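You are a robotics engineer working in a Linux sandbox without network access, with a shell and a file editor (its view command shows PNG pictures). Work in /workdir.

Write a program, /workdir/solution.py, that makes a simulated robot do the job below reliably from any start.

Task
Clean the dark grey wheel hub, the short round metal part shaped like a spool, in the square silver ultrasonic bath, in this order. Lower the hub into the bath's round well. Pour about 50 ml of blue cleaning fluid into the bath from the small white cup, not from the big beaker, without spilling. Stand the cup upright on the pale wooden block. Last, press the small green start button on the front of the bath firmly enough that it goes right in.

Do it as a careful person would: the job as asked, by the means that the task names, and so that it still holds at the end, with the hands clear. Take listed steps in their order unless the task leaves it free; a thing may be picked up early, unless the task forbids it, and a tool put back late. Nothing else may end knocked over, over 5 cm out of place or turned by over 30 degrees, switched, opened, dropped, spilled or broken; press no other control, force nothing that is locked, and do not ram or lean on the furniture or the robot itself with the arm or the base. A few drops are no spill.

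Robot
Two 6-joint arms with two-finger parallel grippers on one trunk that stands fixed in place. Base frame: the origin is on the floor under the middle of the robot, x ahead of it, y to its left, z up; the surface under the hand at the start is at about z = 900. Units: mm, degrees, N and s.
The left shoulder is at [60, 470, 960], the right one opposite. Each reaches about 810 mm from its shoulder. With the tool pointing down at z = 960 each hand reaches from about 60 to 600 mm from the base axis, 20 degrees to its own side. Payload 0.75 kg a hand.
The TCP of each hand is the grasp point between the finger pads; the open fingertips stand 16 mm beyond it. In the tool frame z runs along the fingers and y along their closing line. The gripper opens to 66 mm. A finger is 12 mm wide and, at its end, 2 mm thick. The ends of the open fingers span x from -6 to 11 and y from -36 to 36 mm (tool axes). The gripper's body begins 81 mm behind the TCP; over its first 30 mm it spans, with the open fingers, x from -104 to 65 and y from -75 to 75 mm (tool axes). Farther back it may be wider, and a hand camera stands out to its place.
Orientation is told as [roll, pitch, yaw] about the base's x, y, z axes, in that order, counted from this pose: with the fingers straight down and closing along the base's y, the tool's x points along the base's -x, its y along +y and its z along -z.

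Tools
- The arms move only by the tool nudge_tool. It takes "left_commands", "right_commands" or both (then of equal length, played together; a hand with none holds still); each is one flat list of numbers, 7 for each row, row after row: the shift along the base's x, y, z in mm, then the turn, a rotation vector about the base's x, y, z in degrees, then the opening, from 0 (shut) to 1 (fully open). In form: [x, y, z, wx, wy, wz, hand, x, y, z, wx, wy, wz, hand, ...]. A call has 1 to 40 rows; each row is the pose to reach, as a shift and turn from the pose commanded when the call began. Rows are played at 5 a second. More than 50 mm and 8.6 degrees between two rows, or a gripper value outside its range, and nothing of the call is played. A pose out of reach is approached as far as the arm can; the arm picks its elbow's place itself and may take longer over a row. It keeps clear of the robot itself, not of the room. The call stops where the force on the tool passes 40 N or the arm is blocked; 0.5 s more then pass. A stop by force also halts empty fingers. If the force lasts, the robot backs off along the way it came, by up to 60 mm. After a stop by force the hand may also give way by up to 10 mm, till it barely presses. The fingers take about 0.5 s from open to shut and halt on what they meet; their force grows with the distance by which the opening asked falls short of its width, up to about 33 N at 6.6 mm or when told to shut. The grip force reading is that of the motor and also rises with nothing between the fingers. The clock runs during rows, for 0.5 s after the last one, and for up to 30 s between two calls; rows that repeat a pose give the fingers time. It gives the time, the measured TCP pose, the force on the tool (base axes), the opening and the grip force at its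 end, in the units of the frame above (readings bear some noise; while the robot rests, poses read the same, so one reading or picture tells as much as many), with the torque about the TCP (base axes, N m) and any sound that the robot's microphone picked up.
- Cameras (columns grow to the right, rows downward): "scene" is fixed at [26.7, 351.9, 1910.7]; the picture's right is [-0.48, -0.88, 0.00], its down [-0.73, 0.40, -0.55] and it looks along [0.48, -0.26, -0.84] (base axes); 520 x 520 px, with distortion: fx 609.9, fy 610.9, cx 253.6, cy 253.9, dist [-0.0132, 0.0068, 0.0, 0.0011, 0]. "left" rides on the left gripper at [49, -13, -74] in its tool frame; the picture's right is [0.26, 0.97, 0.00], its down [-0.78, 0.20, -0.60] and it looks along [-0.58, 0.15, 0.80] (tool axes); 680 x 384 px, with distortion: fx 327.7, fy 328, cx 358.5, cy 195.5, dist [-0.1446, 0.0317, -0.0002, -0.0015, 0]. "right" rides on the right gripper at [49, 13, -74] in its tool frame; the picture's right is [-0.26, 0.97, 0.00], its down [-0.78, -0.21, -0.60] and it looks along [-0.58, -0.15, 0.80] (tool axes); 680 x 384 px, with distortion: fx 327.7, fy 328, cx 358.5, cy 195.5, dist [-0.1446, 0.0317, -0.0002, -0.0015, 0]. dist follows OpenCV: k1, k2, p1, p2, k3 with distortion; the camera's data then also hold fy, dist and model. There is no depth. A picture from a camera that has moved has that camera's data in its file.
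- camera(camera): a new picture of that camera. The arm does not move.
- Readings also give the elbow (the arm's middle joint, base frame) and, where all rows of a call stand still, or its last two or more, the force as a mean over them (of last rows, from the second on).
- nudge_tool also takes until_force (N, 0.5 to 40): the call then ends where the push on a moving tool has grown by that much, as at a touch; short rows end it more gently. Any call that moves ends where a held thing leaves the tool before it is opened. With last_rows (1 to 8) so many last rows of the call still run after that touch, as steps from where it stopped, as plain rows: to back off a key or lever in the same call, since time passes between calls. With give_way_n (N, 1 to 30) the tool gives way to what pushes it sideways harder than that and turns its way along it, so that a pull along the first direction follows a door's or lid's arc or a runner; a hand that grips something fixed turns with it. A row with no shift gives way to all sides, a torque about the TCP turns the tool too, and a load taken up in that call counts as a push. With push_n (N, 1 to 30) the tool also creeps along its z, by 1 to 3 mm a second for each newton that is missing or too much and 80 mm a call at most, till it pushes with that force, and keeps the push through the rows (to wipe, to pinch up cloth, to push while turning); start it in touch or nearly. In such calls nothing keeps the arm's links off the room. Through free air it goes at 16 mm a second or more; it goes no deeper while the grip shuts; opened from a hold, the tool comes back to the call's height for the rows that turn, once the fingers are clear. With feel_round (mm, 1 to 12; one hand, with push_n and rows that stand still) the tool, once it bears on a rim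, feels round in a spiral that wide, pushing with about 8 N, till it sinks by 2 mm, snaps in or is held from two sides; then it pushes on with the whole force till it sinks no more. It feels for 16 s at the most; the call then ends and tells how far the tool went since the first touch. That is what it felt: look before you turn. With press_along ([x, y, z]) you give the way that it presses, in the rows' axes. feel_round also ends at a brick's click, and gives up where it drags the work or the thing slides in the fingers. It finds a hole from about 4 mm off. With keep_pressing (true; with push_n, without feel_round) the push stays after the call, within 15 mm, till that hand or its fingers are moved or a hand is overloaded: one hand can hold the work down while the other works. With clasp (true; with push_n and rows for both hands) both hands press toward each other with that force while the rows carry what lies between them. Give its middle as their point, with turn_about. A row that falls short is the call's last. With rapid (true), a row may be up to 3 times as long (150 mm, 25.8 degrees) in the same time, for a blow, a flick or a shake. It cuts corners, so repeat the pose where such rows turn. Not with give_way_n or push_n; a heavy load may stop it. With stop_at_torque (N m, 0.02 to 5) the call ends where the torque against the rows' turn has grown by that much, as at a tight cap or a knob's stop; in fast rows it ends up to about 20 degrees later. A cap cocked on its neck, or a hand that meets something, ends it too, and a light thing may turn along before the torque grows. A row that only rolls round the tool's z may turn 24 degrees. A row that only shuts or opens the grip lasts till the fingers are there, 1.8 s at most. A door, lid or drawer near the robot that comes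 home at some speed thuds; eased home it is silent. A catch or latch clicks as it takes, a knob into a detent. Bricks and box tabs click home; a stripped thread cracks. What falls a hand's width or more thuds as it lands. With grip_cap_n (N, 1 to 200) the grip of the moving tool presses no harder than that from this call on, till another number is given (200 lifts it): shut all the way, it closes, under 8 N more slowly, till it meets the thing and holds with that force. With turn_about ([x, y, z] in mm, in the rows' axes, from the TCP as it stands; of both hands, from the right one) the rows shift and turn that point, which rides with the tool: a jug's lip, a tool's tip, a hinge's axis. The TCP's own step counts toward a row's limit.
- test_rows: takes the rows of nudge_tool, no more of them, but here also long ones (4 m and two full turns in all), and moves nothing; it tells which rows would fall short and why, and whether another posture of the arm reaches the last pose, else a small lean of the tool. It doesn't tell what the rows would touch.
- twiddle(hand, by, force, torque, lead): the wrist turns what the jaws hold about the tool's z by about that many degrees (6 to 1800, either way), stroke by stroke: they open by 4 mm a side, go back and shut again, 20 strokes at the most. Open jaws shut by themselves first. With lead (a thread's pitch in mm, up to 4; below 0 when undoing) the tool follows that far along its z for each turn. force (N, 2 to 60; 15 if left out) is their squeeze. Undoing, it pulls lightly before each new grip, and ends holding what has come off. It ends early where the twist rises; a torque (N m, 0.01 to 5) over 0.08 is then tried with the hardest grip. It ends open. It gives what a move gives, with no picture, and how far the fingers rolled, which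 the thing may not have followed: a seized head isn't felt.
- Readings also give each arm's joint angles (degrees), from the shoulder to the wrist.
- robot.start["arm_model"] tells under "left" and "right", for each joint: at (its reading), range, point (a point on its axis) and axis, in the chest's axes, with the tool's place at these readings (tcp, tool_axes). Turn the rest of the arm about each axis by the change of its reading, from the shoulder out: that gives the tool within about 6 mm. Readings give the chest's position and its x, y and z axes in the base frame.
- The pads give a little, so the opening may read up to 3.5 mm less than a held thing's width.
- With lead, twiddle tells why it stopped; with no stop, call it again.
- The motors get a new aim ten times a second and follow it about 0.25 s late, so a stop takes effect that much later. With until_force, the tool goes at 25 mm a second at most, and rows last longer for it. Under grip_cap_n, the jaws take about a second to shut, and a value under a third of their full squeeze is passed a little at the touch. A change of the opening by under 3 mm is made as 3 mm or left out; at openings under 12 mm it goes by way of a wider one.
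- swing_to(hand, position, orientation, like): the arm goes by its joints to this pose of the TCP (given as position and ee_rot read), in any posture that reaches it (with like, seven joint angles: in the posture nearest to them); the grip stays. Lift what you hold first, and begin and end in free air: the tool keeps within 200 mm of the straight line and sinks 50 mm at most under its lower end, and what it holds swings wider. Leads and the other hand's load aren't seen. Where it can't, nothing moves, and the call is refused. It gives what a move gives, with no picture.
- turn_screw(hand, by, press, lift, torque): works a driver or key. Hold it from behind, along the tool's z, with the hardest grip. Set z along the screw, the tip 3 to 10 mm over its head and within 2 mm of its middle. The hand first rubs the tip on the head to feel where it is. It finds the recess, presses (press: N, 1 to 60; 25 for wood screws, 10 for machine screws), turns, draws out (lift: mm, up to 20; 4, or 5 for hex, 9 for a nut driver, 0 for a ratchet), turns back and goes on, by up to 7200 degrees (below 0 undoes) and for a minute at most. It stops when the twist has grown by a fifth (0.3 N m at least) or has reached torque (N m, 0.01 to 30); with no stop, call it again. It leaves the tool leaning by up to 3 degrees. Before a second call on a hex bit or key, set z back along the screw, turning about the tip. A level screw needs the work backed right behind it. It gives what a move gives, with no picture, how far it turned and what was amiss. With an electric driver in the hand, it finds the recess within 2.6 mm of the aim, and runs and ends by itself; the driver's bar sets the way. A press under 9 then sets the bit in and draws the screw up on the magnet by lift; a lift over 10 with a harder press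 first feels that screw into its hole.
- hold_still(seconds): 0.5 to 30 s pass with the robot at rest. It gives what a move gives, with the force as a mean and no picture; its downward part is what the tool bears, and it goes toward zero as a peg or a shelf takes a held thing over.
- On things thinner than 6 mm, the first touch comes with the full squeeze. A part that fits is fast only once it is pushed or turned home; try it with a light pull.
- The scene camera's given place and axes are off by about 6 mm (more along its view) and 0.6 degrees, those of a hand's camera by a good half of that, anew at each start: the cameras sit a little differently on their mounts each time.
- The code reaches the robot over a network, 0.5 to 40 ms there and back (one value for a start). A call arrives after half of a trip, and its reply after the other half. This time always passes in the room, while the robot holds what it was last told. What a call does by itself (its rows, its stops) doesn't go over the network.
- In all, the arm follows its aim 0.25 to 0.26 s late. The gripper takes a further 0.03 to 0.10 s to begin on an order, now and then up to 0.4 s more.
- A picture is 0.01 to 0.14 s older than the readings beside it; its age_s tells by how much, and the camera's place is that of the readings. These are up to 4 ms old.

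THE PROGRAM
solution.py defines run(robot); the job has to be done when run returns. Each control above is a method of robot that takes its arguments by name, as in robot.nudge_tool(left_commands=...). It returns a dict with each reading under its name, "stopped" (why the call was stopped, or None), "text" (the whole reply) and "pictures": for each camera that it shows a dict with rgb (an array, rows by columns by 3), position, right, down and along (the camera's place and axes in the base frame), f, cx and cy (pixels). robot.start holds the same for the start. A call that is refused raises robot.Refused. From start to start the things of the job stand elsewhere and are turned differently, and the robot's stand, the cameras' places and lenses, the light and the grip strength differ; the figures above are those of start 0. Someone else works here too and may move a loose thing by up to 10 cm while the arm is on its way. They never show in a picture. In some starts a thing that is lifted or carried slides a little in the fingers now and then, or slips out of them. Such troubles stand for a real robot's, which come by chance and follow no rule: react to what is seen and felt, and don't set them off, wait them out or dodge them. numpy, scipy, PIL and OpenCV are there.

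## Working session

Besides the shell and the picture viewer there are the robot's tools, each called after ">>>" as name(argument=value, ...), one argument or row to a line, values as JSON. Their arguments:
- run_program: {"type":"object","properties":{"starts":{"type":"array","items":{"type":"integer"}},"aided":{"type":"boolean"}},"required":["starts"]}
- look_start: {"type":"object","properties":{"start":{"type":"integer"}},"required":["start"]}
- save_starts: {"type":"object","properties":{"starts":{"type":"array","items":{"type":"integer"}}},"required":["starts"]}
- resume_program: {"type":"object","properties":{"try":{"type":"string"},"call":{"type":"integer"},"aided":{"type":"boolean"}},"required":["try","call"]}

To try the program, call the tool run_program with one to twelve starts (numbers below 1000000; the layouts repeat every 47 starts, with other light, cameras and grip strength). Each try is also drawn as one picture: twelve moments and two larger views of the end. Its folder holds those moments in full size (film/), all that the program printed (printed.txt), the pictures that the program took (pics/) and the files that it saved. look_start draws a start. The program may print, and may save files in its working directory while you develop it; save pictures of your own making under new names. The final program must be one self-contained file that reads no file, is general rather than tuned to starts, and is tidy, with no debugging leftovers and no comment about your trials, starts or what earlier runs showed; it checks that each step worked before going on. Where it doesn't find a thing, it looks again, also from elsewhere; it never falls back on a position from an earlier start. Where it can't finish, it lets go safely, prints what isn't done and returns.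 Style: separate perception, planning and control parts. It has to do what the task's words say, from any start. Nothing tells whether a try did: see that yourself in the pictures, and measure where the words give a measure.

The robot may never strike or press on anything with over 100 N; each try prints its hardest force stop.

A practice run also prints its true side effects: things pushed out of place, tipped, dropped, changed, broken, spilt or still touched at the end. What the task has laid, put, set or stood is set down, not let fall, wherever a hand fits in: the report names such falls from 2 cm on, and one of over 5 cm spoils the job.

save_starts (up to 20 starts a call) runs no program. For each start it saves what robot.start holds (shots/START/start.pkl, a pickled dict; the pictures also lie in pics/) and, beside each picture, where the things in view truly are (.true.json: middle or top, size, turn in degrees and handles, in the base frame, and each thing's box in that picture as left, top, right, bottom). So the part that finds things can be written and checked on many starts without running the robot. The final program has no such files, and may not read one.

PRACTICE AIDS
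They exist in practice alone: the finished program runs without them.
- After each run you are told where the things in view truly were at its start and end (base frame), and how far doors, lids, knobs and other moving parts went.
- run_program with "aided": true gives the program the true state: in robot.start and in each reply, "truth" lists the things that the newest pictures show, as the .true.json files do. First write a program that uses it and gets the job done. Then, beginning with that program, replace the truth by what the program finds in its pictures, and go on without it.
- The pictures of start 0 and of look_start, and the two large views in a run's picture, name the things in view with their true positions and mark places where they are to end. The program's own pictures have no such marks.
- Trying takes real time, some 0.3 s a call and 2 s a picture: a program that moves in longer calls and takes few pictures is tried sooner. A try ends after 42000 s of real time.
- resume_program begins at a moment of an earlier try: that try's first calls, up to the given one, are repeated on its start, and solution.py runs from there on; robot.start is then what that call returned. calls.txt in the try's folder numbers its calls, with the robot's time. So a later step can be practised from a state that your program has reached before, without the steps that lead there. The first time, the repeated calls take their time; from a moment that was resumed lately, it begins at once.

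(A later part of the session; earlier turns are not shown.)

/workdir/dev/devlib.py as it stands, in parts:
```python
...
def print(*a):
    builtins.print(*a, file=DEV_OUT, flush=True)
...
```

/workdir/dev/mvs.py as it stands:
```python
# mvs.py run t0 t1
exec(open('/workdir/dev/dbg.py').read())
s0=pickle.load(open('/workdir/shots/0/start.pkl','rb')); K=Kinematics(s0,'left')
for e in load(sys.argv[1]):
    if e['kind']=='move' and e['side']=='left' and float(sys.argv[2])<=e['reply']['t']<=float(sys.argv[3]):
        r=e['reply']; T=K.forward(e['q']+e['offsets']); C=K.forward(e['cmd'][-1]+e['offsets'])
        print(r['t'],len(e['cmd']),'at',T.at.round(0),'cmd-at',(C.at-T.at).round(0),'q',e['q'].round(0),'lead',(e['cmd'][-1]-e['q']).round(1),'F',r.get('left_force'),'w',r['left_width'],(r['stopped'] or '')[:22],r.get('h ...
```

```bash
cd /workdir && head -40 runs/027_start31/out.txt | cut -c1-200; python3 dev/mvs.py 27.31 22 38; python3 dev/mvs.py 27.31 115 125
```

```text
 p0 scene bath  at [574.2 162.1 899.9] lean 0.0 sup 0.83 view 1.00 true [575.0, 166.0, 970.0] err [-1. -4. -0.]
 p0 scene beaker  at [417.4 377.8 900. ] lean 0.0 sup 0.90 view 1.00 true [418.0, 380.0, 965.0] err [-1. -2. -0.]
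 p0 scene cup  at [399.6 180.1 900.1] lean 0.0 sup 0.86 view 1.00 true [402.0, 183.0, 935.0] err [-2. -3.  0.]
 p0 scene hub  at [244.2 123.1 900. ] lean 0.0 sup 0.75 view 1.00 true [249.0, 124.0, 922.0] err [-5. -1. -0.]
 p0 scene block  at [311.2 -47.7 900.1] lean 0.1 sup 0.95 view 1.00 true [316.0, -45.0, 917.0] err [-5. -3.  0.]
 p1 left bath  at [582.6 173.2 898.8] lean 2.8 sup 0.91 view 0.93 true [575.0, 166.0, 970.0] err [ 8.  7. -1.]
     offsets [ 0.  -0.  -0.1 -2.1 -0.4 -1.4] now [575.2 156.7 900.1] 0.2 doubt [0.6 0.3 0.6 0.3 0.2 0.2]
 p2 left beaker  at [420.6 373.1 899.7] lean 0.6 sup 0.77 view 1.00 true [418.0, 380.0, 965.0] err [ 3. -7. -0.]
     offsets [ 0.  -0.  -0.1 -2.5 -0.7 -1. ] now [421.8 368.6 900.1] 0.2 doubt [ 0.7  0.4  0.8  0.4  0.4 20. ]
 p4 left bath  at [574.8 152.3 901.6] lean 0.3 sup 0.88 view 0.82 true [575.0, 166.0, 970.0] err [ -0. -14.   2.]
     offsets [ 0.  -0.  -0.1 -2.5 -0.5 -0.9] now [573.6 153.1 900.3] 0.1 doubt [0.4 0.4 0.4 0.2 0.1 0.2]
 p5 right bath note at [587.9 171.8 910.7] lean 0.4 sup 0.75 view 0.95 true [575.0, 166.0, 970.0] err [13.  6. 11.]
 p6 left hub  at [244.  115.7 899.2] lean 0.9 sup 0.84 view 1.00 true [249.0, 124.0, 922.0] err [-5. -8. -1.]
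     offsets [ 0.  -0.1 -0.1 -2.  -0.2 -1.4] now [245.9 118.8 899.3] 0.4 doubt [ 0.4  0.4  0.8  0.5  0.6 20. ]
 p7 left cup  at [486.2  78.2 914. ] lean 3.4 sup 0.64 view 0.44 true [402.0, 183.0, 935.0] err [  84. -105.   14.]
  fluid 111.89607292029766
     offsets [ 0.   0.   0.  -2.   0.1 -1.5] now [485.4  81.1 911. ] 3.0 doubt [ 7.5  4.   4.2  1.6  1.6 19.7]
 p8 left hub  at [245.9 121.6 898.1] lean 0.2 sup 0.87 view 0.77 true [249.0, 124.0, 922.0] err [-3. -2. -2.]
     offsets [ 0.  -0.  -0.1 -2.   0.2 -1.6] now [245.8 121.  899.2] 0.1 doubt [ 0.3  0.3  0.6  0.5  0.6 20. ]
 p9 left hub  at [246.  121.3 899.3] lean 0.4 sup 0.83 view 0.84 true [249.0, 124.0, 922.0] err [-3. -3. -1.]
     offsets [ 0.  -0.1 -0.1 -2.1  0.  -1.6] now [246.3 120.5 899.8] 0.2 doubt [ 0.2  0.2  0.2  0.4  0.5 20. ]
 p10 left hub  at [246.3 120.4 899.4] lean 0.5 sup 0.85 view 0.87 true [249.0, 124.0, 922.0] err [-3. -4. -1.]
     offsets [ 0.  -0.1 -0.1 -2.1 -0.1 -1.8] now [246.3 119.7 899.7] 0.3 doubt [ 0.1  0.1  0.2  0.3  0.4 20. ]
  off [1.1 1.7 0.5] pinch 9.26829268292683
width 29.2 32.9
 p11 left hub held at [248.9 121.2 923.4] lean 0.9 sup 0.87 view 0.78 true [252.0, 125.0, 946.0] err [-3. -4.  0.]
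     grip [ 0.3 -0.9 63.9] tilt 25.2 width 29.2 t 29.4 pinch 9.02439024390244
  low way [array([390., 215., 987.])]
 p12 left hub held at [384.1 211.2 925. ] lean 1.0 sup 0.85 view 0.77 true [386.0, 218.0, 948.0] err [-2. -7.  1.]
     grip [ 0.4 -1.1 63.9] tilt 25.6 width 29.0 t 32.5 pinch 8.536585365853659
 p13 left hub held at [ 579.8  160.5 1074.3] lean 9.5 sup 0.86 view 0.77 true [578.0, 171.0, 1096.0] err [  2. -11.   8.]
     grip [-0.1 -0.3 63.8] tilt 29.2 width 29.0 t 36.2 pinch 8.536585365853659
 p14 right bath check at [574.2 151.5 899.8] lean 0.5 sup 0.36 view 0.88 true [590.0, 168.0, 970.0] err [-16. -17.  -0.]
 p14 right bath search at [590.2 156.1 901. ] lean 0.5 sup 0.89 view 0.85 true [590.0, 168.0, 970.0] err [  0. -12.   1.]
 p15 left hub held at [ 592.7  154.5 1076.3] lean 12.7 sup 0.85 view 0.77 true [591.0, 166.0, 1098.0] err [  2. -11.  10.]
     grip [-0.1 -0.3 63.8] tilt 29.3 width 29.0 t 37.5 pinch 8.536585365853659
 p16 right bath check at [590.5 156.3 901. ] lean 0.5 sup 0.88 view 0.85 true [590.0, 168.0, 970.0] err [  0. -12.   1.]
  lower 10.0 [-0.8 -1.1 -0.1] 41.2
 p17 left hub held at [568.6 124.4 974.4] lean 0.6 sup 0.86 view 0.77 true [570.0, 134.0, 996.0] err [ -1. -10.   0.]
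     grip [-0.2 -0.2 63.9] tilt 29.6 width 29.0 t 41.2 pinch 8.536585365853659
22.3 9 at [ 239.  138. 1018.] cmd-at [ 1.  1. 10.] q [-62. -12. 114.   2.  52.   2.] lead [ 0.3 -1.4 -0.1 -0.2 -0.2  0.2] F [6.8, -12.9, 4.3] w 65.9  
23.7 4 at [246. 121. 976.] cmd-at [ 1. -1.  3.] q [-62.  -6. 117.   3.  44.   1.] lead [ 0.1 -0.  -0.5 -0.3  0.4  0.5] F [2.1, 0.1, 7.3] w 39.9  
24.6 2 at [245. 122. 977.] cmd-at [ 4. -4.  8.] q [-62.  -6. 116.   2.  45.   2.] lead [ 0.3 -0.  -1.3 -0.4  0.3  0.4] F [-6.2, 10.6, -4.4] w 39.9  
25.6 2 at [245. 121. 970.] cmd-at [ 3. -1.  3.] q [-62.  -5. 117.   2.  43.   2.] lead [ 0.3  0.2 -0.7  0.   0.2  0.1] F [-0.1, -0.6, 5.5] w 39.9  
26.5 2 at [248. 120. 963.] cmd-at [ 2. -1.  0.] q [-62.  -4. 118.   2.  41.   2.] lead [ 0.1  0.3 -0.4  0.3  0.1 -0. ] F [-0.7, -2.1, 13.3] w 39.9  
28.1 4 at [249. 119. 963.] cmd-at [ 1. -1. -0.] q [-62.  -4. 118.   2.  41.   2.] lead [ 0.2  0.3 -0.4 -0.3  0.3  0.2] F [1.3, -1.3, 10.8] w 29.2  
29.4 4 at [249. 119. 987.] cmd-at [ 2. -3. 23.] q [-62.  -5. 114.   2.  47.   2.] lead [ 0.1 -2.2 -1.4 -0.1  0.3 -0. ] F [1.2, 0.1, -13.9] w 29.2  
32.5 11 at [386. 211. 989.] cmd-at [ 9.  2. 12.] q [-43.  -1. 109.  15.  50. -32.] lead [ 0.7 -0.6 -1.1  0.9 -0.1 -0.2] F [-16.7, 9.6, -6.7] w 29.0  
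36.2 15 at [ 571.  165. 1137.] cmd-at [ 0.  1. 12.] q [-28.  27.  45.  -6.  71.  20.] lead [ 0.1 -0.6 -0.7 -0.1 -0.3  0.1] F [-5.0, 3.0, -0.4] w 29.0  
37.5 2 at [ 581.  161. 1138.] cmd-at [1. 0. 9.] q [-28.  27.  46.  -8.  67.  22.] lead [ 0.1 -0.4 -0.4 -0.1 -0.6  0.1] F [4.9, -2.4, 6.8] w 29.0  
119.6 22 at [418.  92. 970.] cmd-at [1. 1. 4.] q [ -63.   21.   96.   68.   56. -100.] lead [ 0.1 -0.5  0.1  0.5 -0.1 -0.1] F [1.2, -4.1, 5.3] w 65.9  
121.5 6 at [470.  95. 944.] cmd-at [ 7. -1. 10.] q [-57.  27.  93.  70.  48. -98.] lead [ 0.6 -0.1 -1.6 -0.4 -0.1  1.1] F [-13.2, 13.1, 0.7] w 0.0  click
123.0 5 at [421.  93. 977.] cmd-at [ 1.  0. 19.] q [-63.  20.  96.  67.  54. -98.] lead [ 0.1 -2.  -0.3  0.2  0.  -0. ] F [9.2, -14.9, -2.8] w 0.0  
```

```bash
cd /workdir && cat src/e_job.py
```

```text
# ----------------------------------------------------------------------------
# Control: looking
# ----------------------------------------------------------------------------

LOOSE_AREA, BATH_AREA = ((170.0, -330.0), (660.0, 620.0)), ((450.0, -150.0), (830.0, 550.0))
WATCH_SPREAD = (50, 50, 3, 1, 1, 20)


def area_of(shape):
    return BATH_AREA if shape is BATH else LOOSE_AREA


class HandCamera:
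    def __init__(self, robot, arm, things):
        self.robot, self.arm, self.things = robot, arm, things
        view = View(robot.start["pictures"][arm.side])
        self.mount = true_mount(view, arm.tool, arm.width) or arm.tool.inverse() @ view.pose

    def view(self, over_cup=False):
        """A new picture; the fingers are masked unless the cup's mouth lies in front of them."""
        reply, tool = self.robot.camera(camera=self.arm.side), self.arm.tool
        view = View(reply["pictures"][self.arm.side])
        view.pose = tool @ self.mount
        if not over_cup:
            hide_fingers(view, tool, self.arm.width)
        dev_pic(self.arm, self.arm.side, reply, view, "")  # DEV
        return view


class Eyes(HandCamera):
    """The working hand's camera; each look at a standing thing also corrects the arm's readings."""

    def __init__(self, robot, arm, things):
        super().__init__(robot, arm, things)
        self.offsets = {}

    def look(self, shape, around=130.0, height=BENCH_Z):
        """Finds a standing thing near where it was last seen; tells whether it is there."""
        believed = self.things[shape].upright(shape.pivot)
        view = self.view(over_cup=shape is CUP and length(believed.at - self.arm.tool.at) < 70)
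        sighting = locate(view, shape, self.things, believed.shifted(UP * (height - believed.at[2])), around, HAND_SPREAD)
        dev_fit(shape, sighting)  # DEV
        if sighting.support < SEEN or sighting.in_view < 0.25:
            return False
        if shape is CUP: print("  fluid", measure_fluid(view, sighting.pose))  # DEV
        calibration, seen = self.arm.calibration, self.arm.tool.inverse() @ sighting.pose
        noise = np.hypot([0.6, 0.6, 1.0 + length(seen.at) / 60], sighting.doubt[[4, 3, 2]])
        calibration.learn(self.arm.q, seen, height, noise)
        pose = self.arm.tool @ seen
        self.things[shape] = pose.upright(shape.pivot) if pose.lean > 2.0 else pose
        self.offsets[shape] = calibration.offsets
        print("     offsets", calibration.offsets.round(1), "now", pose.at.round(1), round(pose.lean, 1), "doubt", sighting.doubt.round(1))  # DEV
        return True

    def recall(self, shape):
        """Goes back to the corrections that held where this thing was last looked at."""
        self.arm.calibration.offsets = self.offsets[shape]

    def held(self, shape, grip):
        """The tool in the frame of the thing that it holds, or None if that is unclear, and the picture."""
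        view = self.view(over_cup=shape is CUP)
        sighting = locate_held(view, shape, self.arm.tool, grip)
        dev_fit(shape, sighting, "held")  # DEV
        return sighting.pose.inverse() @ self.arm.tool if sighting.support > SEEN else None, view


class Watch(HandCamera):
    """The idle hand's camera, which stands still and tells whether things have been moved."""

    def __init__(self, robot, arm, things):
        super().__init__(robot, arm, things)
        self.noted = {}

    def park(self):
        """Turns the camera to the bath and the block, and the bench round them."""
        kinematics, offsets = self.arm.kinematics, np.arange(-90, 91, 30)
        groups = [self.things[shape].place(lattice(offsets, offsets, heights))
                  for shape, heights in ((BATH, (40, 140)), (BLOCK, (20, 100))) if shape in self.things]
        self.arm.swing(kinematics.inverse(plan_watch(kinematics, self.view(), self.mount, groups)))
        self.noted = {}

    def note(self, shape):
        """Keeps where this camera is as judged by a thing that the working hand has just looked at."""
        view, believed = self.view(), self.things[shape].upright(shape.pivot)
        yaws = [bearing_of(believed.axes[:, 0]) + turned for turned in (-5, 0, 5)]
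        sighting = locate(view, shape, self.things, believed, 70.0, (50, 50, 20, 3, 3, 6), yaws)
        dev_fit(shape, sighting, "note")  # DEV
        self.noted.pop(shape, None)
        if sighting.support > SEEN:
            self.noted[shape] = believed @ sighting.pose.inverse() @ view.pose, sighting.support

    def view_by(self, shape, hidden):
        view = self.view()
        view.pose = self.noted[shape][0]
        for points in hidden:
            view.hide(points)
        dev_pose(view)  # DEV
        return view

    def moved(self, shape, hidden):
        """Tells whether a noted thing now stands elsewhere, and takes up its new place."""
        if shape not in self.noted:
            return False
        view, believed, support = self.view_by(shape, hidden), self.things[shape].upright(shape.pivot), self.noted[shape][1]
        sighting = refine(view, shape, believed, WATCH_SPREAD, 4)
        dev_fit(shape, sighting, "check")  # DEV
        if sighting.support < 0.85 * support:
            found = search(view, shape, self.things, believed.at[:2] - 120, believed.at[:2] + 120, [BENCH_Z], WATCH_SPREAD)
            dev_fit(shape, found, "search")  # DEV
            if found.support > max(sighting.support + 0.1, SEEN) and found.in_view > 0.3:
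                sighting = found
        if sighting.support < SEEN or length((sighting.pose.at - believed.at)[:2]) < 6:
            return False
        self.things[shape] = standing(*sighting.pose.at[:2], believed.at[2], bearing_of(sighting.pose.axes[:, 0]))
        return True

    def sees_cup_on_block(self):
        if BLOCK not in self.noted:
            return False
        sighting = refine(self.view_by(BLOCK, []), CUP, self.things[CUP].upright(), (15, 15, 3, 2, 2, 1), 8)
        dev_fit(CUP, sighting, "stands")  # DEV
        return sighting.support > SEEN and on_block(self.things[BLOCK], sighting.pose)


def on_block(block, cup):
    x, y, z = block.upright(BLOCK.pivot).local(cup.at)
    return cup.lean < 8 and abs(z - BLOCK_HEIGHT) < 12 and np.all(np.abs([x, y]) < BLOCK_HALF - 12)


# ----------------------------------------------------------------------------
# Control: the steps of the job
# ----------------------------------------------------------------------------

DOSE, DOSE_SHORTFALL = 50.0, 12.0
POUR_RATE, POUR_MARGIN = 35.0, 16.0
BRISK = 3.0
HUB_FORCE, CUP_FORCE = 200.0, 16.0
FIRM_PINCH, LEAST_PINCH = 7.8, 6.0  # mm of the bearing between the fingers
MOST_CUP_TURN = 10.0  # a cup that turns farther in the fingers as it is lifted is taken anew
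DOWNWARD_VIEWS, ROLLED_VIEWS, WELL_VIEWS = (5, 15, -5, 25, 35), (45, 55, 65, 75, 35), (20, 25, 30)  # tilts of the hand


def required(plan, what):
    if plan is None:
        raise Setback("there is no way to " + what)
    return plan


class Job:
    def __init__(self, robot):
        self.robot, self.things = robot, {}
        self.arm = Arm(robot, "left")
        self.kinematics = self.arm.kinematics
        self.eyes, self.watch = Eyes(robot, self.arm, self.things), Watch(robot, Arm(robot, "right"), self.things)
        self.side = 1  # to which side of the arm's plane the hand swings when it holds the cup
        self.held = self.grip = self.grip_width = self.clear_spot = None
        self.full = self.volume = self.ending = None

    # Finding things

    def survey(self, shapes):
        """Finds things roughly with the scene camera, with the arm out of its sight lines."""
        aside = self.kinematics.swung(self.arm.home, 45.0)
        if self.things:
            self.arm.travel(aside, HUB_TRAVEL_Z)
        else:
            self.arm.swing(self.kinematics.inverse(aside))
        reply = self.robot.camera(camera="scene")
        view = View(reply["pictures"]["scene"])
        dev_pic(self.arm, "scene", reply, view, "")  # DEV
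        for shape in shapes:
            sighting = search(view, shape, self.things, *area_of(shape), [BENCH_Z], SCENE_SPREAD)
            dev_fit(shape, sighting)  # DEV
            self.things.pop(shape, None)
            if sighting.support > SEEN:
                self.things[shape] = sighting.pose

    def turn_to(self, point, distance, tilts, side=0):
        """Brings the hand's camera to see a point; tells whether there is a way to."""
        pose = plan_view(self.kinematics, self.eyes.mount, self.things, point, distance, tilts, side)
        if pose:
            self.arm.travel(pose, TRAVEL_Z)
        return pose is not None

    def sweep(self, shape):
        """Seeks a thing all over the bench with the hand's camera."""
        (low, high), sightings = np.array(area_of(shape)), []
        for share in (0.75, 0.5, 0.25):
            point = np.array([(low[0] + high[0]) / 2, low[1] + share * (high[1] - low[1]), BENCH_Z])
            if self.turn_to(point, 380, DOWNWARD_VIEWS):
                corners, heights = np.clip([point[:2] - 260, point[:2] + 260], low, high), BENCH_Z + np.array([0, -18, 18])
                sightings.append(search(self.eyes.view(), shape, self.things, *corners, heights, HAND_SPREAD))
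                dev_fit(shape, sightings[-1], "sweep")  # DEV
        if sightings and best_seen(sightings).support > SEEN:
            self.things[shape] = best_seen(sightings).pose

    def visit(self, shape, distance, side=0, height=BENCH_Z):
        """Looks at a thing from close by; tells whether it is there."""
        point = self.things[shape].place(shape.pivot * 0.7)
        turned = side and self.turn_to(point, distance, ROLLED_VIEWS, side) or self.turn_to(point, distance, DOWNWARD_VIEWS)
        return turned and self.eyes.look(shape, height=height)

    def find(self, shape, distance, side=0):
        """Visits a thing; if it is not where it was, seeks it from above and then all over the bench."""
        for seek in (None, lambda: self.survey([shape]), lambda: self.sweep(shape)):
            if seek:
                seek()
            if shape in self.things and self.visit(shape, distance, side):
                return
        raise Setback("the %s is nowhere to be seen" % shape.name)

    def confirm(self, shape):
        """Looks at the thing that the hand is closing in on; it must not have gone from its place."""
        former = self.things[shape]
        if not self.eyes.look(shape, around=20.0) or length((self.things[shape].at - former.at)[:2]) > 12:
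            raise Setback("the %s is no longer where it was" % shape.name)

    def in_the_way(self):
        """What the working hand and its load hide from the watching camera."""
        tool = self.arm.tool
        return [hand_points(tool, self.arm.width), (tool @ self.grip.inverse()).place(CUP_BODY if self.held is CUP else HUB_BODY)]

    # Taking and letting go

    def take(self, shape, force, width):
        """Shuts the fingers on a thing and lifts it."""
        arm = self.arm
        arm.grip(force)
        print("width", arm.width, arm.reply["left_grasp_force"])  # DEV
        if abs(arm.width - width) > 5:
            raise Setback("the fingers have missed the " + shape.name)
        self.held, self.grip, self.grip_width = shape, self.things.pop(shape).inverse() @ arm.tool, arm.width
        self.note_clear_spot()
        arm.move(arm.tool.shifted(30 * UP), pace=0.6)
        self.check_grip()

    def note_clear_spot(self):
        """Keeps the place under the held thing, and the hand's heading, in case it has to be set down."""
        tool = self.arm.tool
        self.clear_spot = np.r_[(tool @ self.grip.inverse()).at[:2], BENCH_Z], bearing_of(tool.axes[:, 2])

    def check_grip(self):
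        """Sees how the held thing sits now; if the picture is unclear, the fingers must not have felt it slide."""
        if self.arm.width < 20:
            raise Setback("the %s has slipped out" % self.held.name)
        grip, view = self.eyes.held(self.held, self.grip)
        if grip:
            self.grip, self.grip_width = grip, self.arm.width
        elif abs(self.arm.width - self.grip_width) > 1.0:
            raise Setback("the %s has slid in the fingers" % self.held.name)
        print("     grip", self.grip.at.round(1), "tilt %.1f" % (180 - self.grip.lean), "width", self.arm.width, "t", self.arm.reply["t"], "pinch", pinched_height(self.grip))  # DEV
        return view

    def release(self, opening):
        """The motion that lets go of the thing where it stands."""
        self.things[self.held], self.held = self.arm.tool @ self.grip.inverse(), None
        return Motion(self.arm).relax().fingers(opening, 1)

    def let_go(self):
        """Sets down what the hand still holds on the last clear spot, and draws the hand back."""
        arm = self.arm
        if self.held and arm.width > 20:
            self.eyes.recall(self.held)
            spot, heading = self.clear_spot
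            for _ in range(2):
                arm.travel(turned_to(self.grip, heading).shifted(spot + 25 * UP), HUB_TRAVEL_Z, within=3.0)
                self.grip = self.eyes.held(self.held, self.grip)[0] or self.grip
            arm.lower(turned_to(self.grip, heading).shifted(spot))
            arm.perform(self.release(FULL_OPENING), free=False)
        self.held = None
        motion = Motion(arm).fingers(FULL_OPENING, 1)
        arm.perform(motion.through(withdrawn(self.kinematics, arm.tool)) if arm.tool.at[2] < TRAVEL_Z else motion)

    # The steps

    def look_round(self):
        self.survey([BATH, BEAKER, CUP, HUB, BLOCK])
        self.find(BATH, 400)
        if not self.succeeds(lambda: self.find(BEAKER, 280)):
            self.things.pop(BEAKER, None)
        self.watch.park()

    def take_hub(self, tilt):
        arm, things = self.arm, self.things
        self.find(HUB, 220)
        if not (CUP in things and self.eyes.look(CUP)):
            self.find(CUP, 260)
            self.find(HUB, 220)
        grip = hub_grip(required(plan_hub_grip(self.kinematics, things, tilt), "reach the hub"), tilt)
        arm.move(backed(on(things[HUB], grip), 45, 15), within=3.0)
        self.confirm(HUB)
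        arm.opening = HUB_OPENING
        arm.move(backed(on(things[HUB], grip), 0, 15), within=1.5)
        self.confirm(HUB)
        for _ in range(5):
            arm.move(backed(on(things[HUB], grip), 0, 7), within=1.3)
            arm.move(backed(on(things[HUB], grip), 0, -2.5), free=False)
            self.confirm(HUB)
            print("  off", (about_z(-bearing_of(grip.axes[:, 2])) @ (arm.tool.at - on(things[HUB], grip).at)).round(1), "pinch", pinched_height(things[HUB].inverse() @ arm.tool))  # DEV
            if pinched_height(things[HUB].inverse() @ arm.tool) > FIRM_PINCH:
                break
        self.take(HUB, HUB_FORCE, 2 * BEARING_RADIUS - 1)
        self.check_pinch()

    def check_pinch(self):
        if pinched_height(self.grip) < LEAST_PINCH:
            raise Setback("the hub sits badly in the fingers")

    def way_into_well(self, grip):
        return required(plan_well(self.kinematics, self.things[BATH], grip, self.side)[1], "reach into the well")

    def lower_hub(self):
        arm, things = self.arm, self.things
        if self.sees_hub_in_well():
            return
        if CUP in things:
            self.side = (plan_cup_grip(self.kinematics, things) or (0, 1))[1]
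        if not (self.turn_to(things[BATH].place([-50.0, 0.0, 90.0]), 260, WELL_VIEWS) and self.eyes.look(BATH)):
            self.find(BATH, 400)
        self.watch.note(BATH)
        self.take_hub(required(plan_hub_tilt(self.kinematics, things[BATH], self.side), "reach into the well"))
        self.eyes.recall(BATH)
        low_way = plan_low_carry(self.kinematics, things, arm.tool, self.grip) if {CUP, BEAKER} <= set(things) else []
        print("  low way", [p.at.round(0) for p in low_way])  # DEV
        if low_way:
            arm.move(*low_way)
            self.note_clear_spot()
            self.check_grip()
            self.check_pinch()
        for _ in range(3):
            arm.travel(self.way_into_well(self.grip)[0], HUB_TRAVEL_Z, pace=1.8)
            self.check_grip()
            if not self.watch.moved(BATH, self.in_the_way()):
                break
        way = self.way_into_well(self.grip)
        arm.move(*way[:-1], pace=0.8, slack=20.0)
        if not arm.lower(way[-1]):
            arm.move(*way[-2::-1], pace=0.8, slack=20.0)
            raise Setback("the well's floor does not bear the hub")
        self.check_grip()
        arm.perform(self.release(HUB_OPENING + 4), free=False)
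        arm.move(*way[-2:1:-1], way[0], pace=0.8, slack=20.0)
        arm.opening = FULL_OPENING
        if not self.sees_hub_in_well():
            raise Setback("the hub is not to be seen in the well")

    def sees_hub_in_well(self):
        floor = self.things[BATH].upright().shifted(WELL_FLOOR_Z * UP)
        if length(self.things.setdefault(HUB, floor).at - floor.at) > BATH_HALF:
            return False
        if any(self.visit(HUB, distance, side, floor.at[2]) for distance, side in ((240, self.side), (260, 0))):
            return length(self.things[HUB].at - floor.at) < WELL_FLOOR_RADIUS
        del self.things[HUB]
        return False

    def take_cup(self):
        arm, things = self.arm, self.things
        self.find(BLOCK, 220, self.side)
        self.watch.note(BLOCK)
        self.find(BATH, 260, self.side)
        self.watch.note(BATH)
        self.find(CUP, 200, self.side)
        heading, self.side = required(plan_cup_grip(self.kinematics, things, (self.side, -self.side)), "reach the cup")
        grip = cup_grip(heading)
        required(plan_ending(self.kinematics, things, grip, self.side), "reach the block and the button")
        arm.travel(backed(on(things[CUP], grip), 20, 70), TRAVEL_Z, within=3.0)
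        self.confirm(CUP)
        for back, up, within in ((50, 20, 2.0), (30, 0, 1.2), (0, 0, 1.2)):
            arm.move(backed(on(things[CUP], grip), back, up), within=within, pace=0.5)
            self.confirm(CUP)
            print("  off", (backed(on(things[CUP], grip), back, up).local(arm.tool.at)).round(1))  # DEV
        self.take(CUP, CUP_FORCE, 2 * CUP_FOOT_RADIUS + 2)

    def gauge(self):
        """Measures the fluid in the held cup."""
        view = self.check_grip()
        self.volume = required(measure_fluid(view, self.arm.tool @ self.grip.inverse()), "see the fluid")
        print("  fluid", round(self.volume, 1), "cup lean", round((self.arm.tool @ self.grip.inverse()).lean, 1), dev_true("cup", "tilt"))  # DEV

    def aim_pour(self):
        """Brings the cup over the well; gives the pour."""
        arm, kinematics = self.arm, self.kinematics
        self.eyes.recall(BATH)
        for _ in range(3):
            first, last = tilt_keeping(self.volume), tilt_leaving((self.full or self.volume) - DOSE)
            tilts = [first - POUR_MARGIN, first - 3, (first + last) / 2, last + 1]
            pour = required(plan_pour(kinematics, self.things, self.grip, self.side, tilts), "pour into the well")
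            arm.travel(before_pour(kinematics, pour), TRAVEL_Z, pace=0.9)
            self.gauge()
            slid = length(self.grip.at - pour.grip.at) + abs(self.grip.lean - pour.grip.lean)
            if not self.watch.moved(BATH, self.in_the_way()) and slid < 5:
                break
        self.plan_ending()
        return pour

    def plan_ending(self):
        """Plans beforehand what follows the pour, so that the filled bath is started without delay."""
        self.watch.moved(BLOCK, self.in_the_way())
        self.ending = required(plan_ending(self.kinematics, self.things, self.grip, self.side), "reach the block and the button")

    def stand_poses(self):
        return stand_poses(self.kinematics, self.grip, self.ending.spot, self.ending.heading)

    def tip(self, pour):
        """Tips the cup till it keeps just what is to stay in it, rights it and carries it over the block."""
        arm = self.arm
        arm.move(replace(pour, grip=self.grip).tool(tilt_keeping(self.volume) - POUR_MARGIN), within=3.0, pace=0.5, slack=35.0)
        self.check_grip()
        print("  cup lean", round((self.arm.tool @ self.grip.inverse()).lean, 1), dev_true("cup", "tilt"))  # DEV
        if not self.stand_poses():
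            self.plan_ending()
        pour, last = Pour(arm.tool, self.grip, self.side), tilt_leaving(self.full - DOSE)
        say("POUR t", arm.reply["t"], "V %.1f last %.1f" % (self.volume, last))  # DEV
        last = dev_last(tilt_keeping(self.volume) - POUR_MARGIN, last)  # DEV
        motion = Motion(arm).relax().roll(pour.tool(last), POUR_RATE).hold(3).roll(pour.tool(last - POUR_MARGIN), 50.0)
        over = self.stand_poses()[0]
        lifted, bent = after_pour(self.kinematics, pour, min(arm.wary_bend + 3, self.kinematics.bend(over)))
        motion.straight(lifted, BRISK).hold(2).straight(bent, BRISK)
        self.eyes.recall(BLOCK)
        arm.move(*route(self.kinematics, motion.tool, over, TRAVEL_Z), pace=BRISK, slack=TRAVEL_SLACK, after=motion)

    def pour(self):
        self.take_cup()
        if abs(self.grip.lean - cup_grip(0.0).lean) > MOST_CUP_TURN:
            self.let_go()
            self.take_cup()
        self.gauge()
        dev_checkpoint(self, "pour")  # DEV
        pour = self.aim_pour()
        self.full = self.full or self.volume
        for _ in range(3):
            self.tip(pour)
            self.gauge()
            say("LEFT %.1f poured %.1f" % (self.volume, self.full - self.volume), "t", self.arm.reply["t"])  # DEV
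            if DEV_DRY: return  # DEV
            if self.full - self.volume > DOSE - DOSE_SHORTFALL or self.volume < 5:
                return
            self.eyes.recall(BATH)
            self.arm.travel(before_pour(self.kinematics, replace(pour, grip=self.grip)), TRAVEL_Z, pace=2.0)
            if self.watch.moved(BATH, self.in_the_way()):
                pour = self.aim_pour()
        raise Setback("too little has been poured")

    def stand_cup(self):
        arm, kinematics = self.arm, self.kinematics
        if not self.held:
            self.take_cup()
        for _ in range(4):
            poses = not self.watch.moved(BLOCK, self.in_the_way()) and self.stand_poses()
            if poses and length((arm.tool.at - poses[0].at)[:2]) < 25:
                break
            self.plan_ending()
            self.eyes.recall(BLOCK)
            arm.travel(self.stand_poses()[0], TRAVEL_Z)
            self.check_grip()
        else:
            raise Setback("the cup does not come over the block")
        if not arm.lower(poses[1], pace=1.0):
            raise Setback("the block does not bear the cup")
        arm.move(withdrawn(kinematics, arm.tool), pace=1.5, slack=30.0, after=self.release(FULL_OPENING))
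        self.eyes.recall(BATH)
        arm.travel(before_button(self.things[BATH].upright(), self.ending.press), TRAVEL_Z - 30, pace=BRISK)
        if not self.watch.sees_cup_on_block() and not (self.visit(CUP, 220, 0, BENCH_Z + BLOCK_HEIGHT)
                                                       and on_block(self.things[BLOCK], self.things[CUP])):
            raise Setback("the cup is not seen standing on the block")

    def press_button(self):
        arm, things, axes = self.arm, self.things, self.ending.press
        for _ in range(3):
            ready = before_button(things[BATH].upright(), axes)
            if length(arm.tool.at - ready.at) > 25:
                arm.travel(ready, TRAVEL_Z)
            if not self.eyes.look(BATH, around=20.0):
                self.find(BATH, 400)
                axes = required(plan_press(self.kinematics, things)[1], "reach the button")
            elif length(arm.tool.at - before_button(things[BATH], axes).at) < 30:
                break
        else:
            raise Setback("the button is not to be seen")
        bath, arm.sounds = things[BATH], []
        motion = Motion(arm).fingers(0.0).through(press_pose(bath, axes, -14.0), pace=1.0)
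        for depth in (7.0, 11.0, 15.0, 19.0):
            arm.perform(motion.through(press_pose(bath, axes, depth), pace=0.6), free=False, grip_cap_n=200.0)
            say("PRESS", depth, bath.local(arm.tool.at).round(1) - bath.local(press_pose(bath, axes).at).round(1), arm.sounds, arm.reply["left_force"], "t", arm.reply["t"])  # DEV
            motion = Motion(arm)
            if any("click" in sound for sound in arm.sounds):
                break
        arm.perform(motion.through(press_pose(bath, axes, depth + 2.5)).through(before_button(bath, axes), pace=1.5))
        if not any("click" in sound for sound in arm.sounds):
            raise Setback("the button has not clicked")

    def succeeds(self, action):
        try:
            action()
        except Setback as setback:
            print("Setback:", setback)
            say("SETBACK", self.arm.reply["t"], setback)  # DEV
            return False
        return True

    def attempt(self, step, tries):
        """Tries a step till it works; after a setback the hand lets go and draws back."""
        for _ in range(tries):
            if self.succeeds(step):
                return True
            if not any(self.succeeds(self.let_go) for _ in range(3)):
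                break
        return False


def run(robot):
    job = Job(robot)
    steps = [("find the bath", job.look_round, 2), ("lower the hub into the well", job.lower_hub, 5),
             ("pour the fluid", job.pour, 4), ("stand the cup on the block", job.stand_cup, 2),
             ("press the start button", job.press_button, 3)]
    for done, (_, step, tries) in enumerate(steps):
        if not job.attempt(step, tries):
            print("Not done:", "; ".join(name for name, _, _ in steps[done:]))
            say("NOT DONE", steps[done][0])  # DEV
            return
    print("The hub is in the bath, the fluid poured, the cup on the block and the bath started.")
    say("DONE t", job.arm.reply["t"])  # DEV
```

```bash
cd /workdir && cat > dev/false.py <<'E'
# false.py first_run : accepted sightings far from truth, and the weakest true ones
import re,glob,sys,numpy as np
pat=re.compile(r' p(\d+) (\w+) (\w+) (\w*) at \[(.*?)\] lean (\S+) sup (\S+) view (\S+) true \[(.*?)\] err \[(.*?)\]')
rows=[]
for f in sorted(glob.glob('/workdir/runs/*/out.txt')):
    if int(f.split('/')[-2][:3])<int(sys.argv[1]): continue
    for l in open(f):
        m=pat.match(l)
        if m:
            e=np.array(m[10].split(),float)
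            rows.append((f.split('/')[-2],int(m[1]),m[2],m[3],m[4],float(m[6]),float(m[7]),float(m[8]),e))
print(len(rows))
for r in rows:
    if r[4] not in('held','check') and np.hypot(*r[8][:2])>35 and r[6]>0.4: print('FALSE',r)
for cam in('scene','left','right'):
  for n in('cup','hub','block','beaker','bath'):
    s=np.array([(r[6],r[7]) for r in rows if r[2]==cam and r[3]==n and r[4] not in('held','check') and np.hypot(*r[8][:2])<=35])
    if len(s): print(cam,n,len(s),'sup',np.percentile(s[:,0],[0,1,5,25,50]).round(2),'view',np.percentile(s[:,1],[0,1,5,25]).round(2))
E
python3 dev/false.py 19; grep -n "SEEN" src/b_percep.py | head; sed -n '/^def refine/,/^def locate_held/p' src/b_percep.py
```

```text
2574
FALSE ('021_start12', 4, 'right', 'bath', 'note', 2.3, 0.78, 0.86, array([ 29., -46., -10.]))
FALSE ('021_start12', 17, 'right', 'bath', 'note', 3.1, 0.76, 0.88, array([ 44., -13., -22.]))
FALSE ('021_start4', 24, 'scene', 'hub', '', 0.0, 0.41, 1.0, array([ 374., -208.,   75.]))
FALSE ('021_start4', 34, 'scene', 'hub', '', 0.0, 0.43, 1.0, array([ 374., -207.,   75.]))
FALSE ('021_start4', 44, 'scene', 'hub', '', 0.0, 0.41, 1.0, array([ 374., -208.,   75.]))
FALSE ('021_start8', 4, 'right', 'bath', 'note', 3.7, 0.79, 1.0, array([-51.,   2., -43.]))
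FALSE ('021_start8', 9, 'right', 'bath', 'note', 2.3, 0.84, 1.0, array([-57., -13., -41.]))
FALSE ('021_start8', 22, 'right', 'block', 'note', 3.1, 0.9, 1.0, array([-30., -24., -19.]))
FALSE ('021_start8', 24, 'right', 'bath', 'note', 2.3, 0.83, 1.0, array([-57., -14., -41.]))
FALSE ('021_start9', 16, 'right', 'bath', 'note', 2.1, 0.51, 0.51, array([20., 33., 36.]))
FALSE ('022_start14', 4, 'right', 'bath', 'note', 4.1, 0.86, 1.0, array([ 20., -33., -42.]))
FALSE ('022_start14', 25, 'right', 'bath', 'note', 3.3, 0.85, 1.0, array([ 20., -30., -45.]))
FALSE ('022_start16', 1, 'left', 'bath', '', 3.2, 0.94, 0.86, array([ -9., -46.,   3.]))
FALSE ('022_start16', 4, 'right', 'bath', 'note', 2.1, 0.76, 0.62, array([ 5., 42., 34.]))
FALSE ('022_start22', 0, 'scene', 'beaker', '', 0.0, 0.5, 1.0, array([ 110., -259.,    0.]))
FALSE ('022_start9', 4, 'right', 'bath', 'note', 2.5, 0.55, 0.52, array([27., 47., 31.]))
FALSE ('022_start9', 13, 'right', 'bath', 'note', 1.0, 0.52, 0.52, array([33., 55., 28.]))
FALSE ('022_start9', 29, 'right', 'bath', 'note', 2.7, 0.51, 0.52, array([23., 35., 35.]))
FALSE ('023_start0', 20, 'right', 'bath', 'note', 1.3, 0.71, 0.95, array([-32., -33.,  -4.]))
FALSE ('023_start2', 0, 'scene', 'bath', '', 0.1, 0.55, 1.0, array([-33.,  20.,  -0.]))
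FALSE ('023_start2', 0, 'scene', 'hub', '', 0.0, 0.64, 1.0, array([-29.,  23.,   0.]))
FALSE ('023_start2', 0, 'scene', 'cup', '', 0.0, 0.9, 1.0, array([-35.,  27.,  -0.]))
FALSE ('023_start2', 0, 'scene', 'block', '', 0.1, 0.8, 1.0, array([-29.,  29.,  -0.]))
FALSE ('023_start2', 0, 'scene', 'beaker', '', 0.0, 0.45, 1.0, array([ 101., -136.,   -0.]))
FALSE ('023_start22', 0, 'scene', 'beaker', '', 0.0, 0.5, 1.0, array([ 110., -259.,    0.]))
FALSE ('023_start22', 3, 'scene', 'beaker', '', 0.0, 0.41, 1.0, array([ 110., -259.,   -0.]))
FALSE ('023_start34', 5, 'right', 'bath', 'note', 2.1, 0.5, 0.96, array([ -24., -100.,   40.]))
FALSE ('023_start34', 19, 'right', 'bath', 'note', 2.1, 0.49, 0.96, array([-24., -99.,  40.]))
FALSE ('023_start7', 0, 'scene', 'beaker', '', 0.0, 0.53, 1.0, array([ 170., -146.,   -0.]))
FALSE ('023_start7', 3, 'scene', 'beaker', '', 0.0, 0.52, 1.0, array([ 170., -146.,   -0.]))
FALSE ('023_start7', 11, 'right', 'bath', 'note', 6.1, 0.89, 1.0, array([  3., -39., -66.]))
FALSE ('023_start7', 26, 'right', 'bath', 'note', 4.1, 0.58, 1.0, array([ -0., -41., -59.]))
FALSE ('024_start19', 20, 'right', 'bath', 'note', 2.3, 0.75, 1.0, array([ 35., -12.,   8.]))
FALSE ('024_start20', 5, 'right', 'bath', 'note', 4.7, 0.85, 1.0, array([-45.,  -1., -49.]))
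FALSE ('024_start20', 10, 'right', 'bath', 'note', 4.6, 0.85, 1.0, array([-45.,   0., -50.]))
FALSE ('024_start20', 25, 'right', 'bath', 'note', 4.7, 0.82, 1.0, array([-46.,  -1., -50.]))
FALSE ('024_start23', 5, 'right', 'bath', 'note', 4.0, 0.86, 0.91, array([ 12., -35., -42.]))
FALSE ('024_start23', 20, 'right', 'bath', 'note', 4.2, 0.87, 0.91, array([ 13., -35., -43.]))
FALSE ('024_start24', 8, 'scene', 'cup', '', 0.0, 0.6, 1.0, array([-71., 240.,  -0.]))
FALSE ('024_start24', 23, 'left', 'cup', '', 7.4, 0.44, 1.0, array([-137.,  260.,  -13.]))
FALSE ('024_start24', 24, 'scene', 'cup', '', 0.0, 0.52, 1.0, array([-148.,  253.,    0.]))
FALSE ('024_start24', 25, 'left', 'cup', '', 6.5, 0.45, 1.0, array([-139.,  261.,   -8.]))
FALSE ('024_start24', 29, 'right', 'bath', 'note', 2.5, 0.54, 0.64, array([22., 47., 28.]))
FALSE ('024_start24', 31, 'scene', 'cup', '', 0.0, 0.53, 1.0, array([-136.,  287.,    0.]))
FALSE ('024_start24', 33, 'left', 'cup', 'sweep', 2.2, 0.42, 1.0, array([80., 73., 10.]))
FALSE ('024_start30', 5, 'right', 'bath', 'note', 1.0, 0.87, 1.0, array([ 29., -23., -11.]))
FALSE ('024_start30', 20, 'right', 'bath', 'note', 1.1, 0.88, 1.0, array([ 27., -27., -10.]))
FALSE ('025_start12', 5, 'right', 'bath', 'note', 1.1, 0.88, 0.84, array([ 45., -16., -17.]))
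FALSE ('025_start12', 16, 'right', 'bath', 'note', 2.1, 0.91, 0.75, array([ 21., -59.,  -5.]))
FALSE ('025_start12', 17, 'scene', 'hub', '', 0.0, 0.42, 1.0, array([ -19., -598.,  -63.]))
FALSE ('025_start12', 24, 'right', 'bath', 'note', 1.4, 0.88, 0.81, array([ 42., -23., -14.]))
FALSE ('025_start12', 25, 'scene', 'hub', '', 0.0, 0.43, 1.0, array([ -19., -597.,  -63.]))
FALSE ('025_start12', 32, 'right', 'bath', 'note', 1.6, 0.89, 0.81, array([ 38., -29., -12.]))
FALSE ('025_start12', 40, 'right', 'bath', 'note', 1.1, 0.87, 0.86, array([ 54.,   2., -20.]))
FALSE ('025_start12', 41, 'scene', 'hub', '', 0.0, 0.42, 1.0, array([ -33., -497.,  -63.]))
FALSE ('025_start12', 44, 'left', 'hub', 'sweep', 1.1, 0.41, 1.0, array([  -9., -567.,  -64.]))
FALSE ('025_start3', 1, 'left', 'bath', '', 7.0, 0.9, 0.86, array([-30., -44., -10.]))
FALSE ('025_start3', 17, 'left', 'hub', '', 1.7, 0.88, 1.0, array([13., 38.,  4.]))
FALSE ('025_start3', 20, 'left', 'bath', '', 0.8, 0.77, 0.81, array([ 9., 41., -6.]))
FALSE ('025_start3', 23, 'left', 'cup', '', 1.6, 1.0, 1.0, array([15., 32., -0.]))
FALSE ('025_start3', 36, 'left', 'bath', '', 2.6, 0.85, 0.83, array([14., 48., -3.]))
FALSE ('025_start5', 5, 'right', 'bath', 'note', 4.3, 0.91, 0.72, array([-15.,  32.,  51.]))
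FALSE ('025_start8', 5, 'right', 'bath', 'note', 4.0, 0.85, 1.0, array([-60., -14., -39.]))
FALSE ('025_start8', 11, 'right', 'bath', 'note', 3.5, 0.86, 1.0, array([-46.,   9., -48.]))
FALSE ('025_start8', 24, 'right', 'block', 'note', 3.2, 0.89, 1.0, array([-30., -25., -19.]))
FALSE ('025_start8', 26, 'right', 'bath', 'note', 3.4, 0.88, 1.0, array([-47.,   9., -48.]))
FALSE ('027_start12', 5, 'right', 'bath', 'note', 1.1, 0.9, 0.83, array([ 50.,  -8., -20.]))
FALSE ('027_start12', 10, 'right', 'bath', 'note', 1.2, 0.92, 0.81, array([ 50.,  -8., -21.]))
FALSE ('027_start12', 25, 'right', 'bath', 'note', 2.1, 0.93, 0.79, array([ 31., -43., -11.]))
FALSE ('027_start14', 5, 'right', 'bath', 'note', 4.1, 0.8, 1.0, array([ 24., -36., -41.]))
FALSE ('027_start14', 26, 'right', 'bath', 'note', 4.0, 0.85, 1.0, array([ 24., -35., -42.]))
FALSE ('027_start16', 1, 'left', 'bath', '', 3.2, 0.92, 0.87, array([ -9., -47.,   3.]))
FALSE ('027_start16', 5, 'right', 'bath', 'note', 6.9, 0.64, 1.0, array([-21., -69.,  30.]))
FALSE ('027_start18', 5, 'right', 'bath', 'note', 2.5, 0.6, 0.95, array([   6., -110.,   37.]))
FALSE ('027_start18', 20, 'right', 'bath', 'note', 2.1, 0.59, 0.96, array([ 14., -87.,  31.]))
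FALSE ('027_start29', 0, 'scene', 'beaker', '', 0.0, 0.46, 1.0, array([ 104., -115.,   -0.]))
FALSE ('027_start29', 2, 'scene', 'beaker', '', 0.0, 0.41, 1.0, array([ 104., -116.,   -0.]))
FALSE ('027_start31', 7, 'left', 'cup', '', 3.4, 0.64, 0.44, array([  84., -105.,   14.]))
scene cup 62 sup [0.63 0.72 0.8  0.85 0.89] view [1. 1. 1. 1.]
scene hub 62 sup [0.61 0.63 0.66 0.69 0.73] view [1. 1. 1. 1.]
scene block 61 sup [0.11 0.13 0.25 0.84 0.9 ] view [1. 1. 1. 1.]
scene beaker 54 sup [0.57 0.58 0.61 0.71 0.84] view [0.82 0.92 1.   1.  ]
scene bath 59 sup [0.51 0.54 0.63 0.75 0.85] view [1. 1. 1. 1.]
left cup 365 sup [0.   0.52 0.61 0.88 0.94] view [0.   0.4  0.44 0.67]
left hub 346 sup [0.38 0.4  0.77 0.82 0.85] view [0.6  0.7  0.75 0.81]
left block 66 sup [0.7  0.75 0.82 0.87 0.91] view [0.74 0.74 0.82 0.86]
left beaker 52 sup [0.68 0.69 0.72 0.77 0.79] view [0.44 0.53 0.74 1.  ]
left bath 256 sup [0.46 0.57 0.66 0.83 0.9 ] view [0.3  0.32 0.41 0.74]
right cup 57 sup [0.42 0.56 0.79 0.85 0.88] view [0.94 0.94 1.   1.  ]
right block 74 sup [0.62 0.63 0.67 0.81 0.87] view [0.8  0.83 0.88 1.  ]
right bath 103 sup [0.58 0.58 0.69 0.8  0.83] view [0.46 0.46 0.58 0.85]
364:SEEN, SURELY_SEEN = 0.5, 0.8  # bounds for a sighting's support
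388:    if sighting.support > SURELY_SEEN and sighting.pose.lean < 3.0:
394:        if 0.6 * SEEN < sighting.support < 0.9:
424:        if best.support > SURELY_SEEN:
def refine(view, shape, guess, spread, reach):
    sighting = fit(view, shape.outline, shape.pivot, guess, spread, reach)
    return replace(sighting, support=sighting.support * min(1.0, shape.likeness(view, sighting.pose) / 0.8))


def search(view, shape, things, low, high, heights, spread, yaws=None):
    """The best sighting of a thing that stands in a rectangle at one of these heights."""
    guesses = candidates(view, shape, np.array(low, float), np.array(high, float), heights, yaws or shape.yaws, things)
    sightings = [refine(view, shape, guess, spread, 1.5 + 1.2 * shape.grain * view.scale(guess.place(shape.pivot)))
                 for guess in guesses]
    return best_seen(sightings)


def best_seen(sightings):
    return max(sightings, key=lambda sighting: sighting.evidence)


def locate(view, shape, things, believed, around, spread, yaws=None):
    """A sighting of a standing thing where it is believed to be or, failing that, within some mm of there."""
    reach = 2 + 6 * view.scale(believed.place(shape.pivot))
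    sighting = refine(view, shape, believed, spread, reach)
    if sighting.support > SURELY_SEEN and sighting.pose.lean < 3.0:
        return sighting
    heights = believed.at[2] + (np.array([0.0, -1.5, 1.5]) * spread[2] if spread[2] > 5 else np.zeros(1))
    low, high = believed.at[:2] - around, believed.at[:2] + around
    sighting = best_seen([sighting, search(view, shape, things, low, high, heights, spread, yaws)])
    for _ in range(2):
        if 0.6 * SEEN < sighting.support < 0.9:
            guess = sighting.pose.upright(shape.pivot)
            sighting = best_seen([sighting] + [refine(view, shape, guess.shifted(shape.grain * shift), spread, reach)
                                               for shift in np.vstack([np.eye(3), -np.eye(3)])])
    return sighting


def locate_held(view, shape, tool, grip):
```

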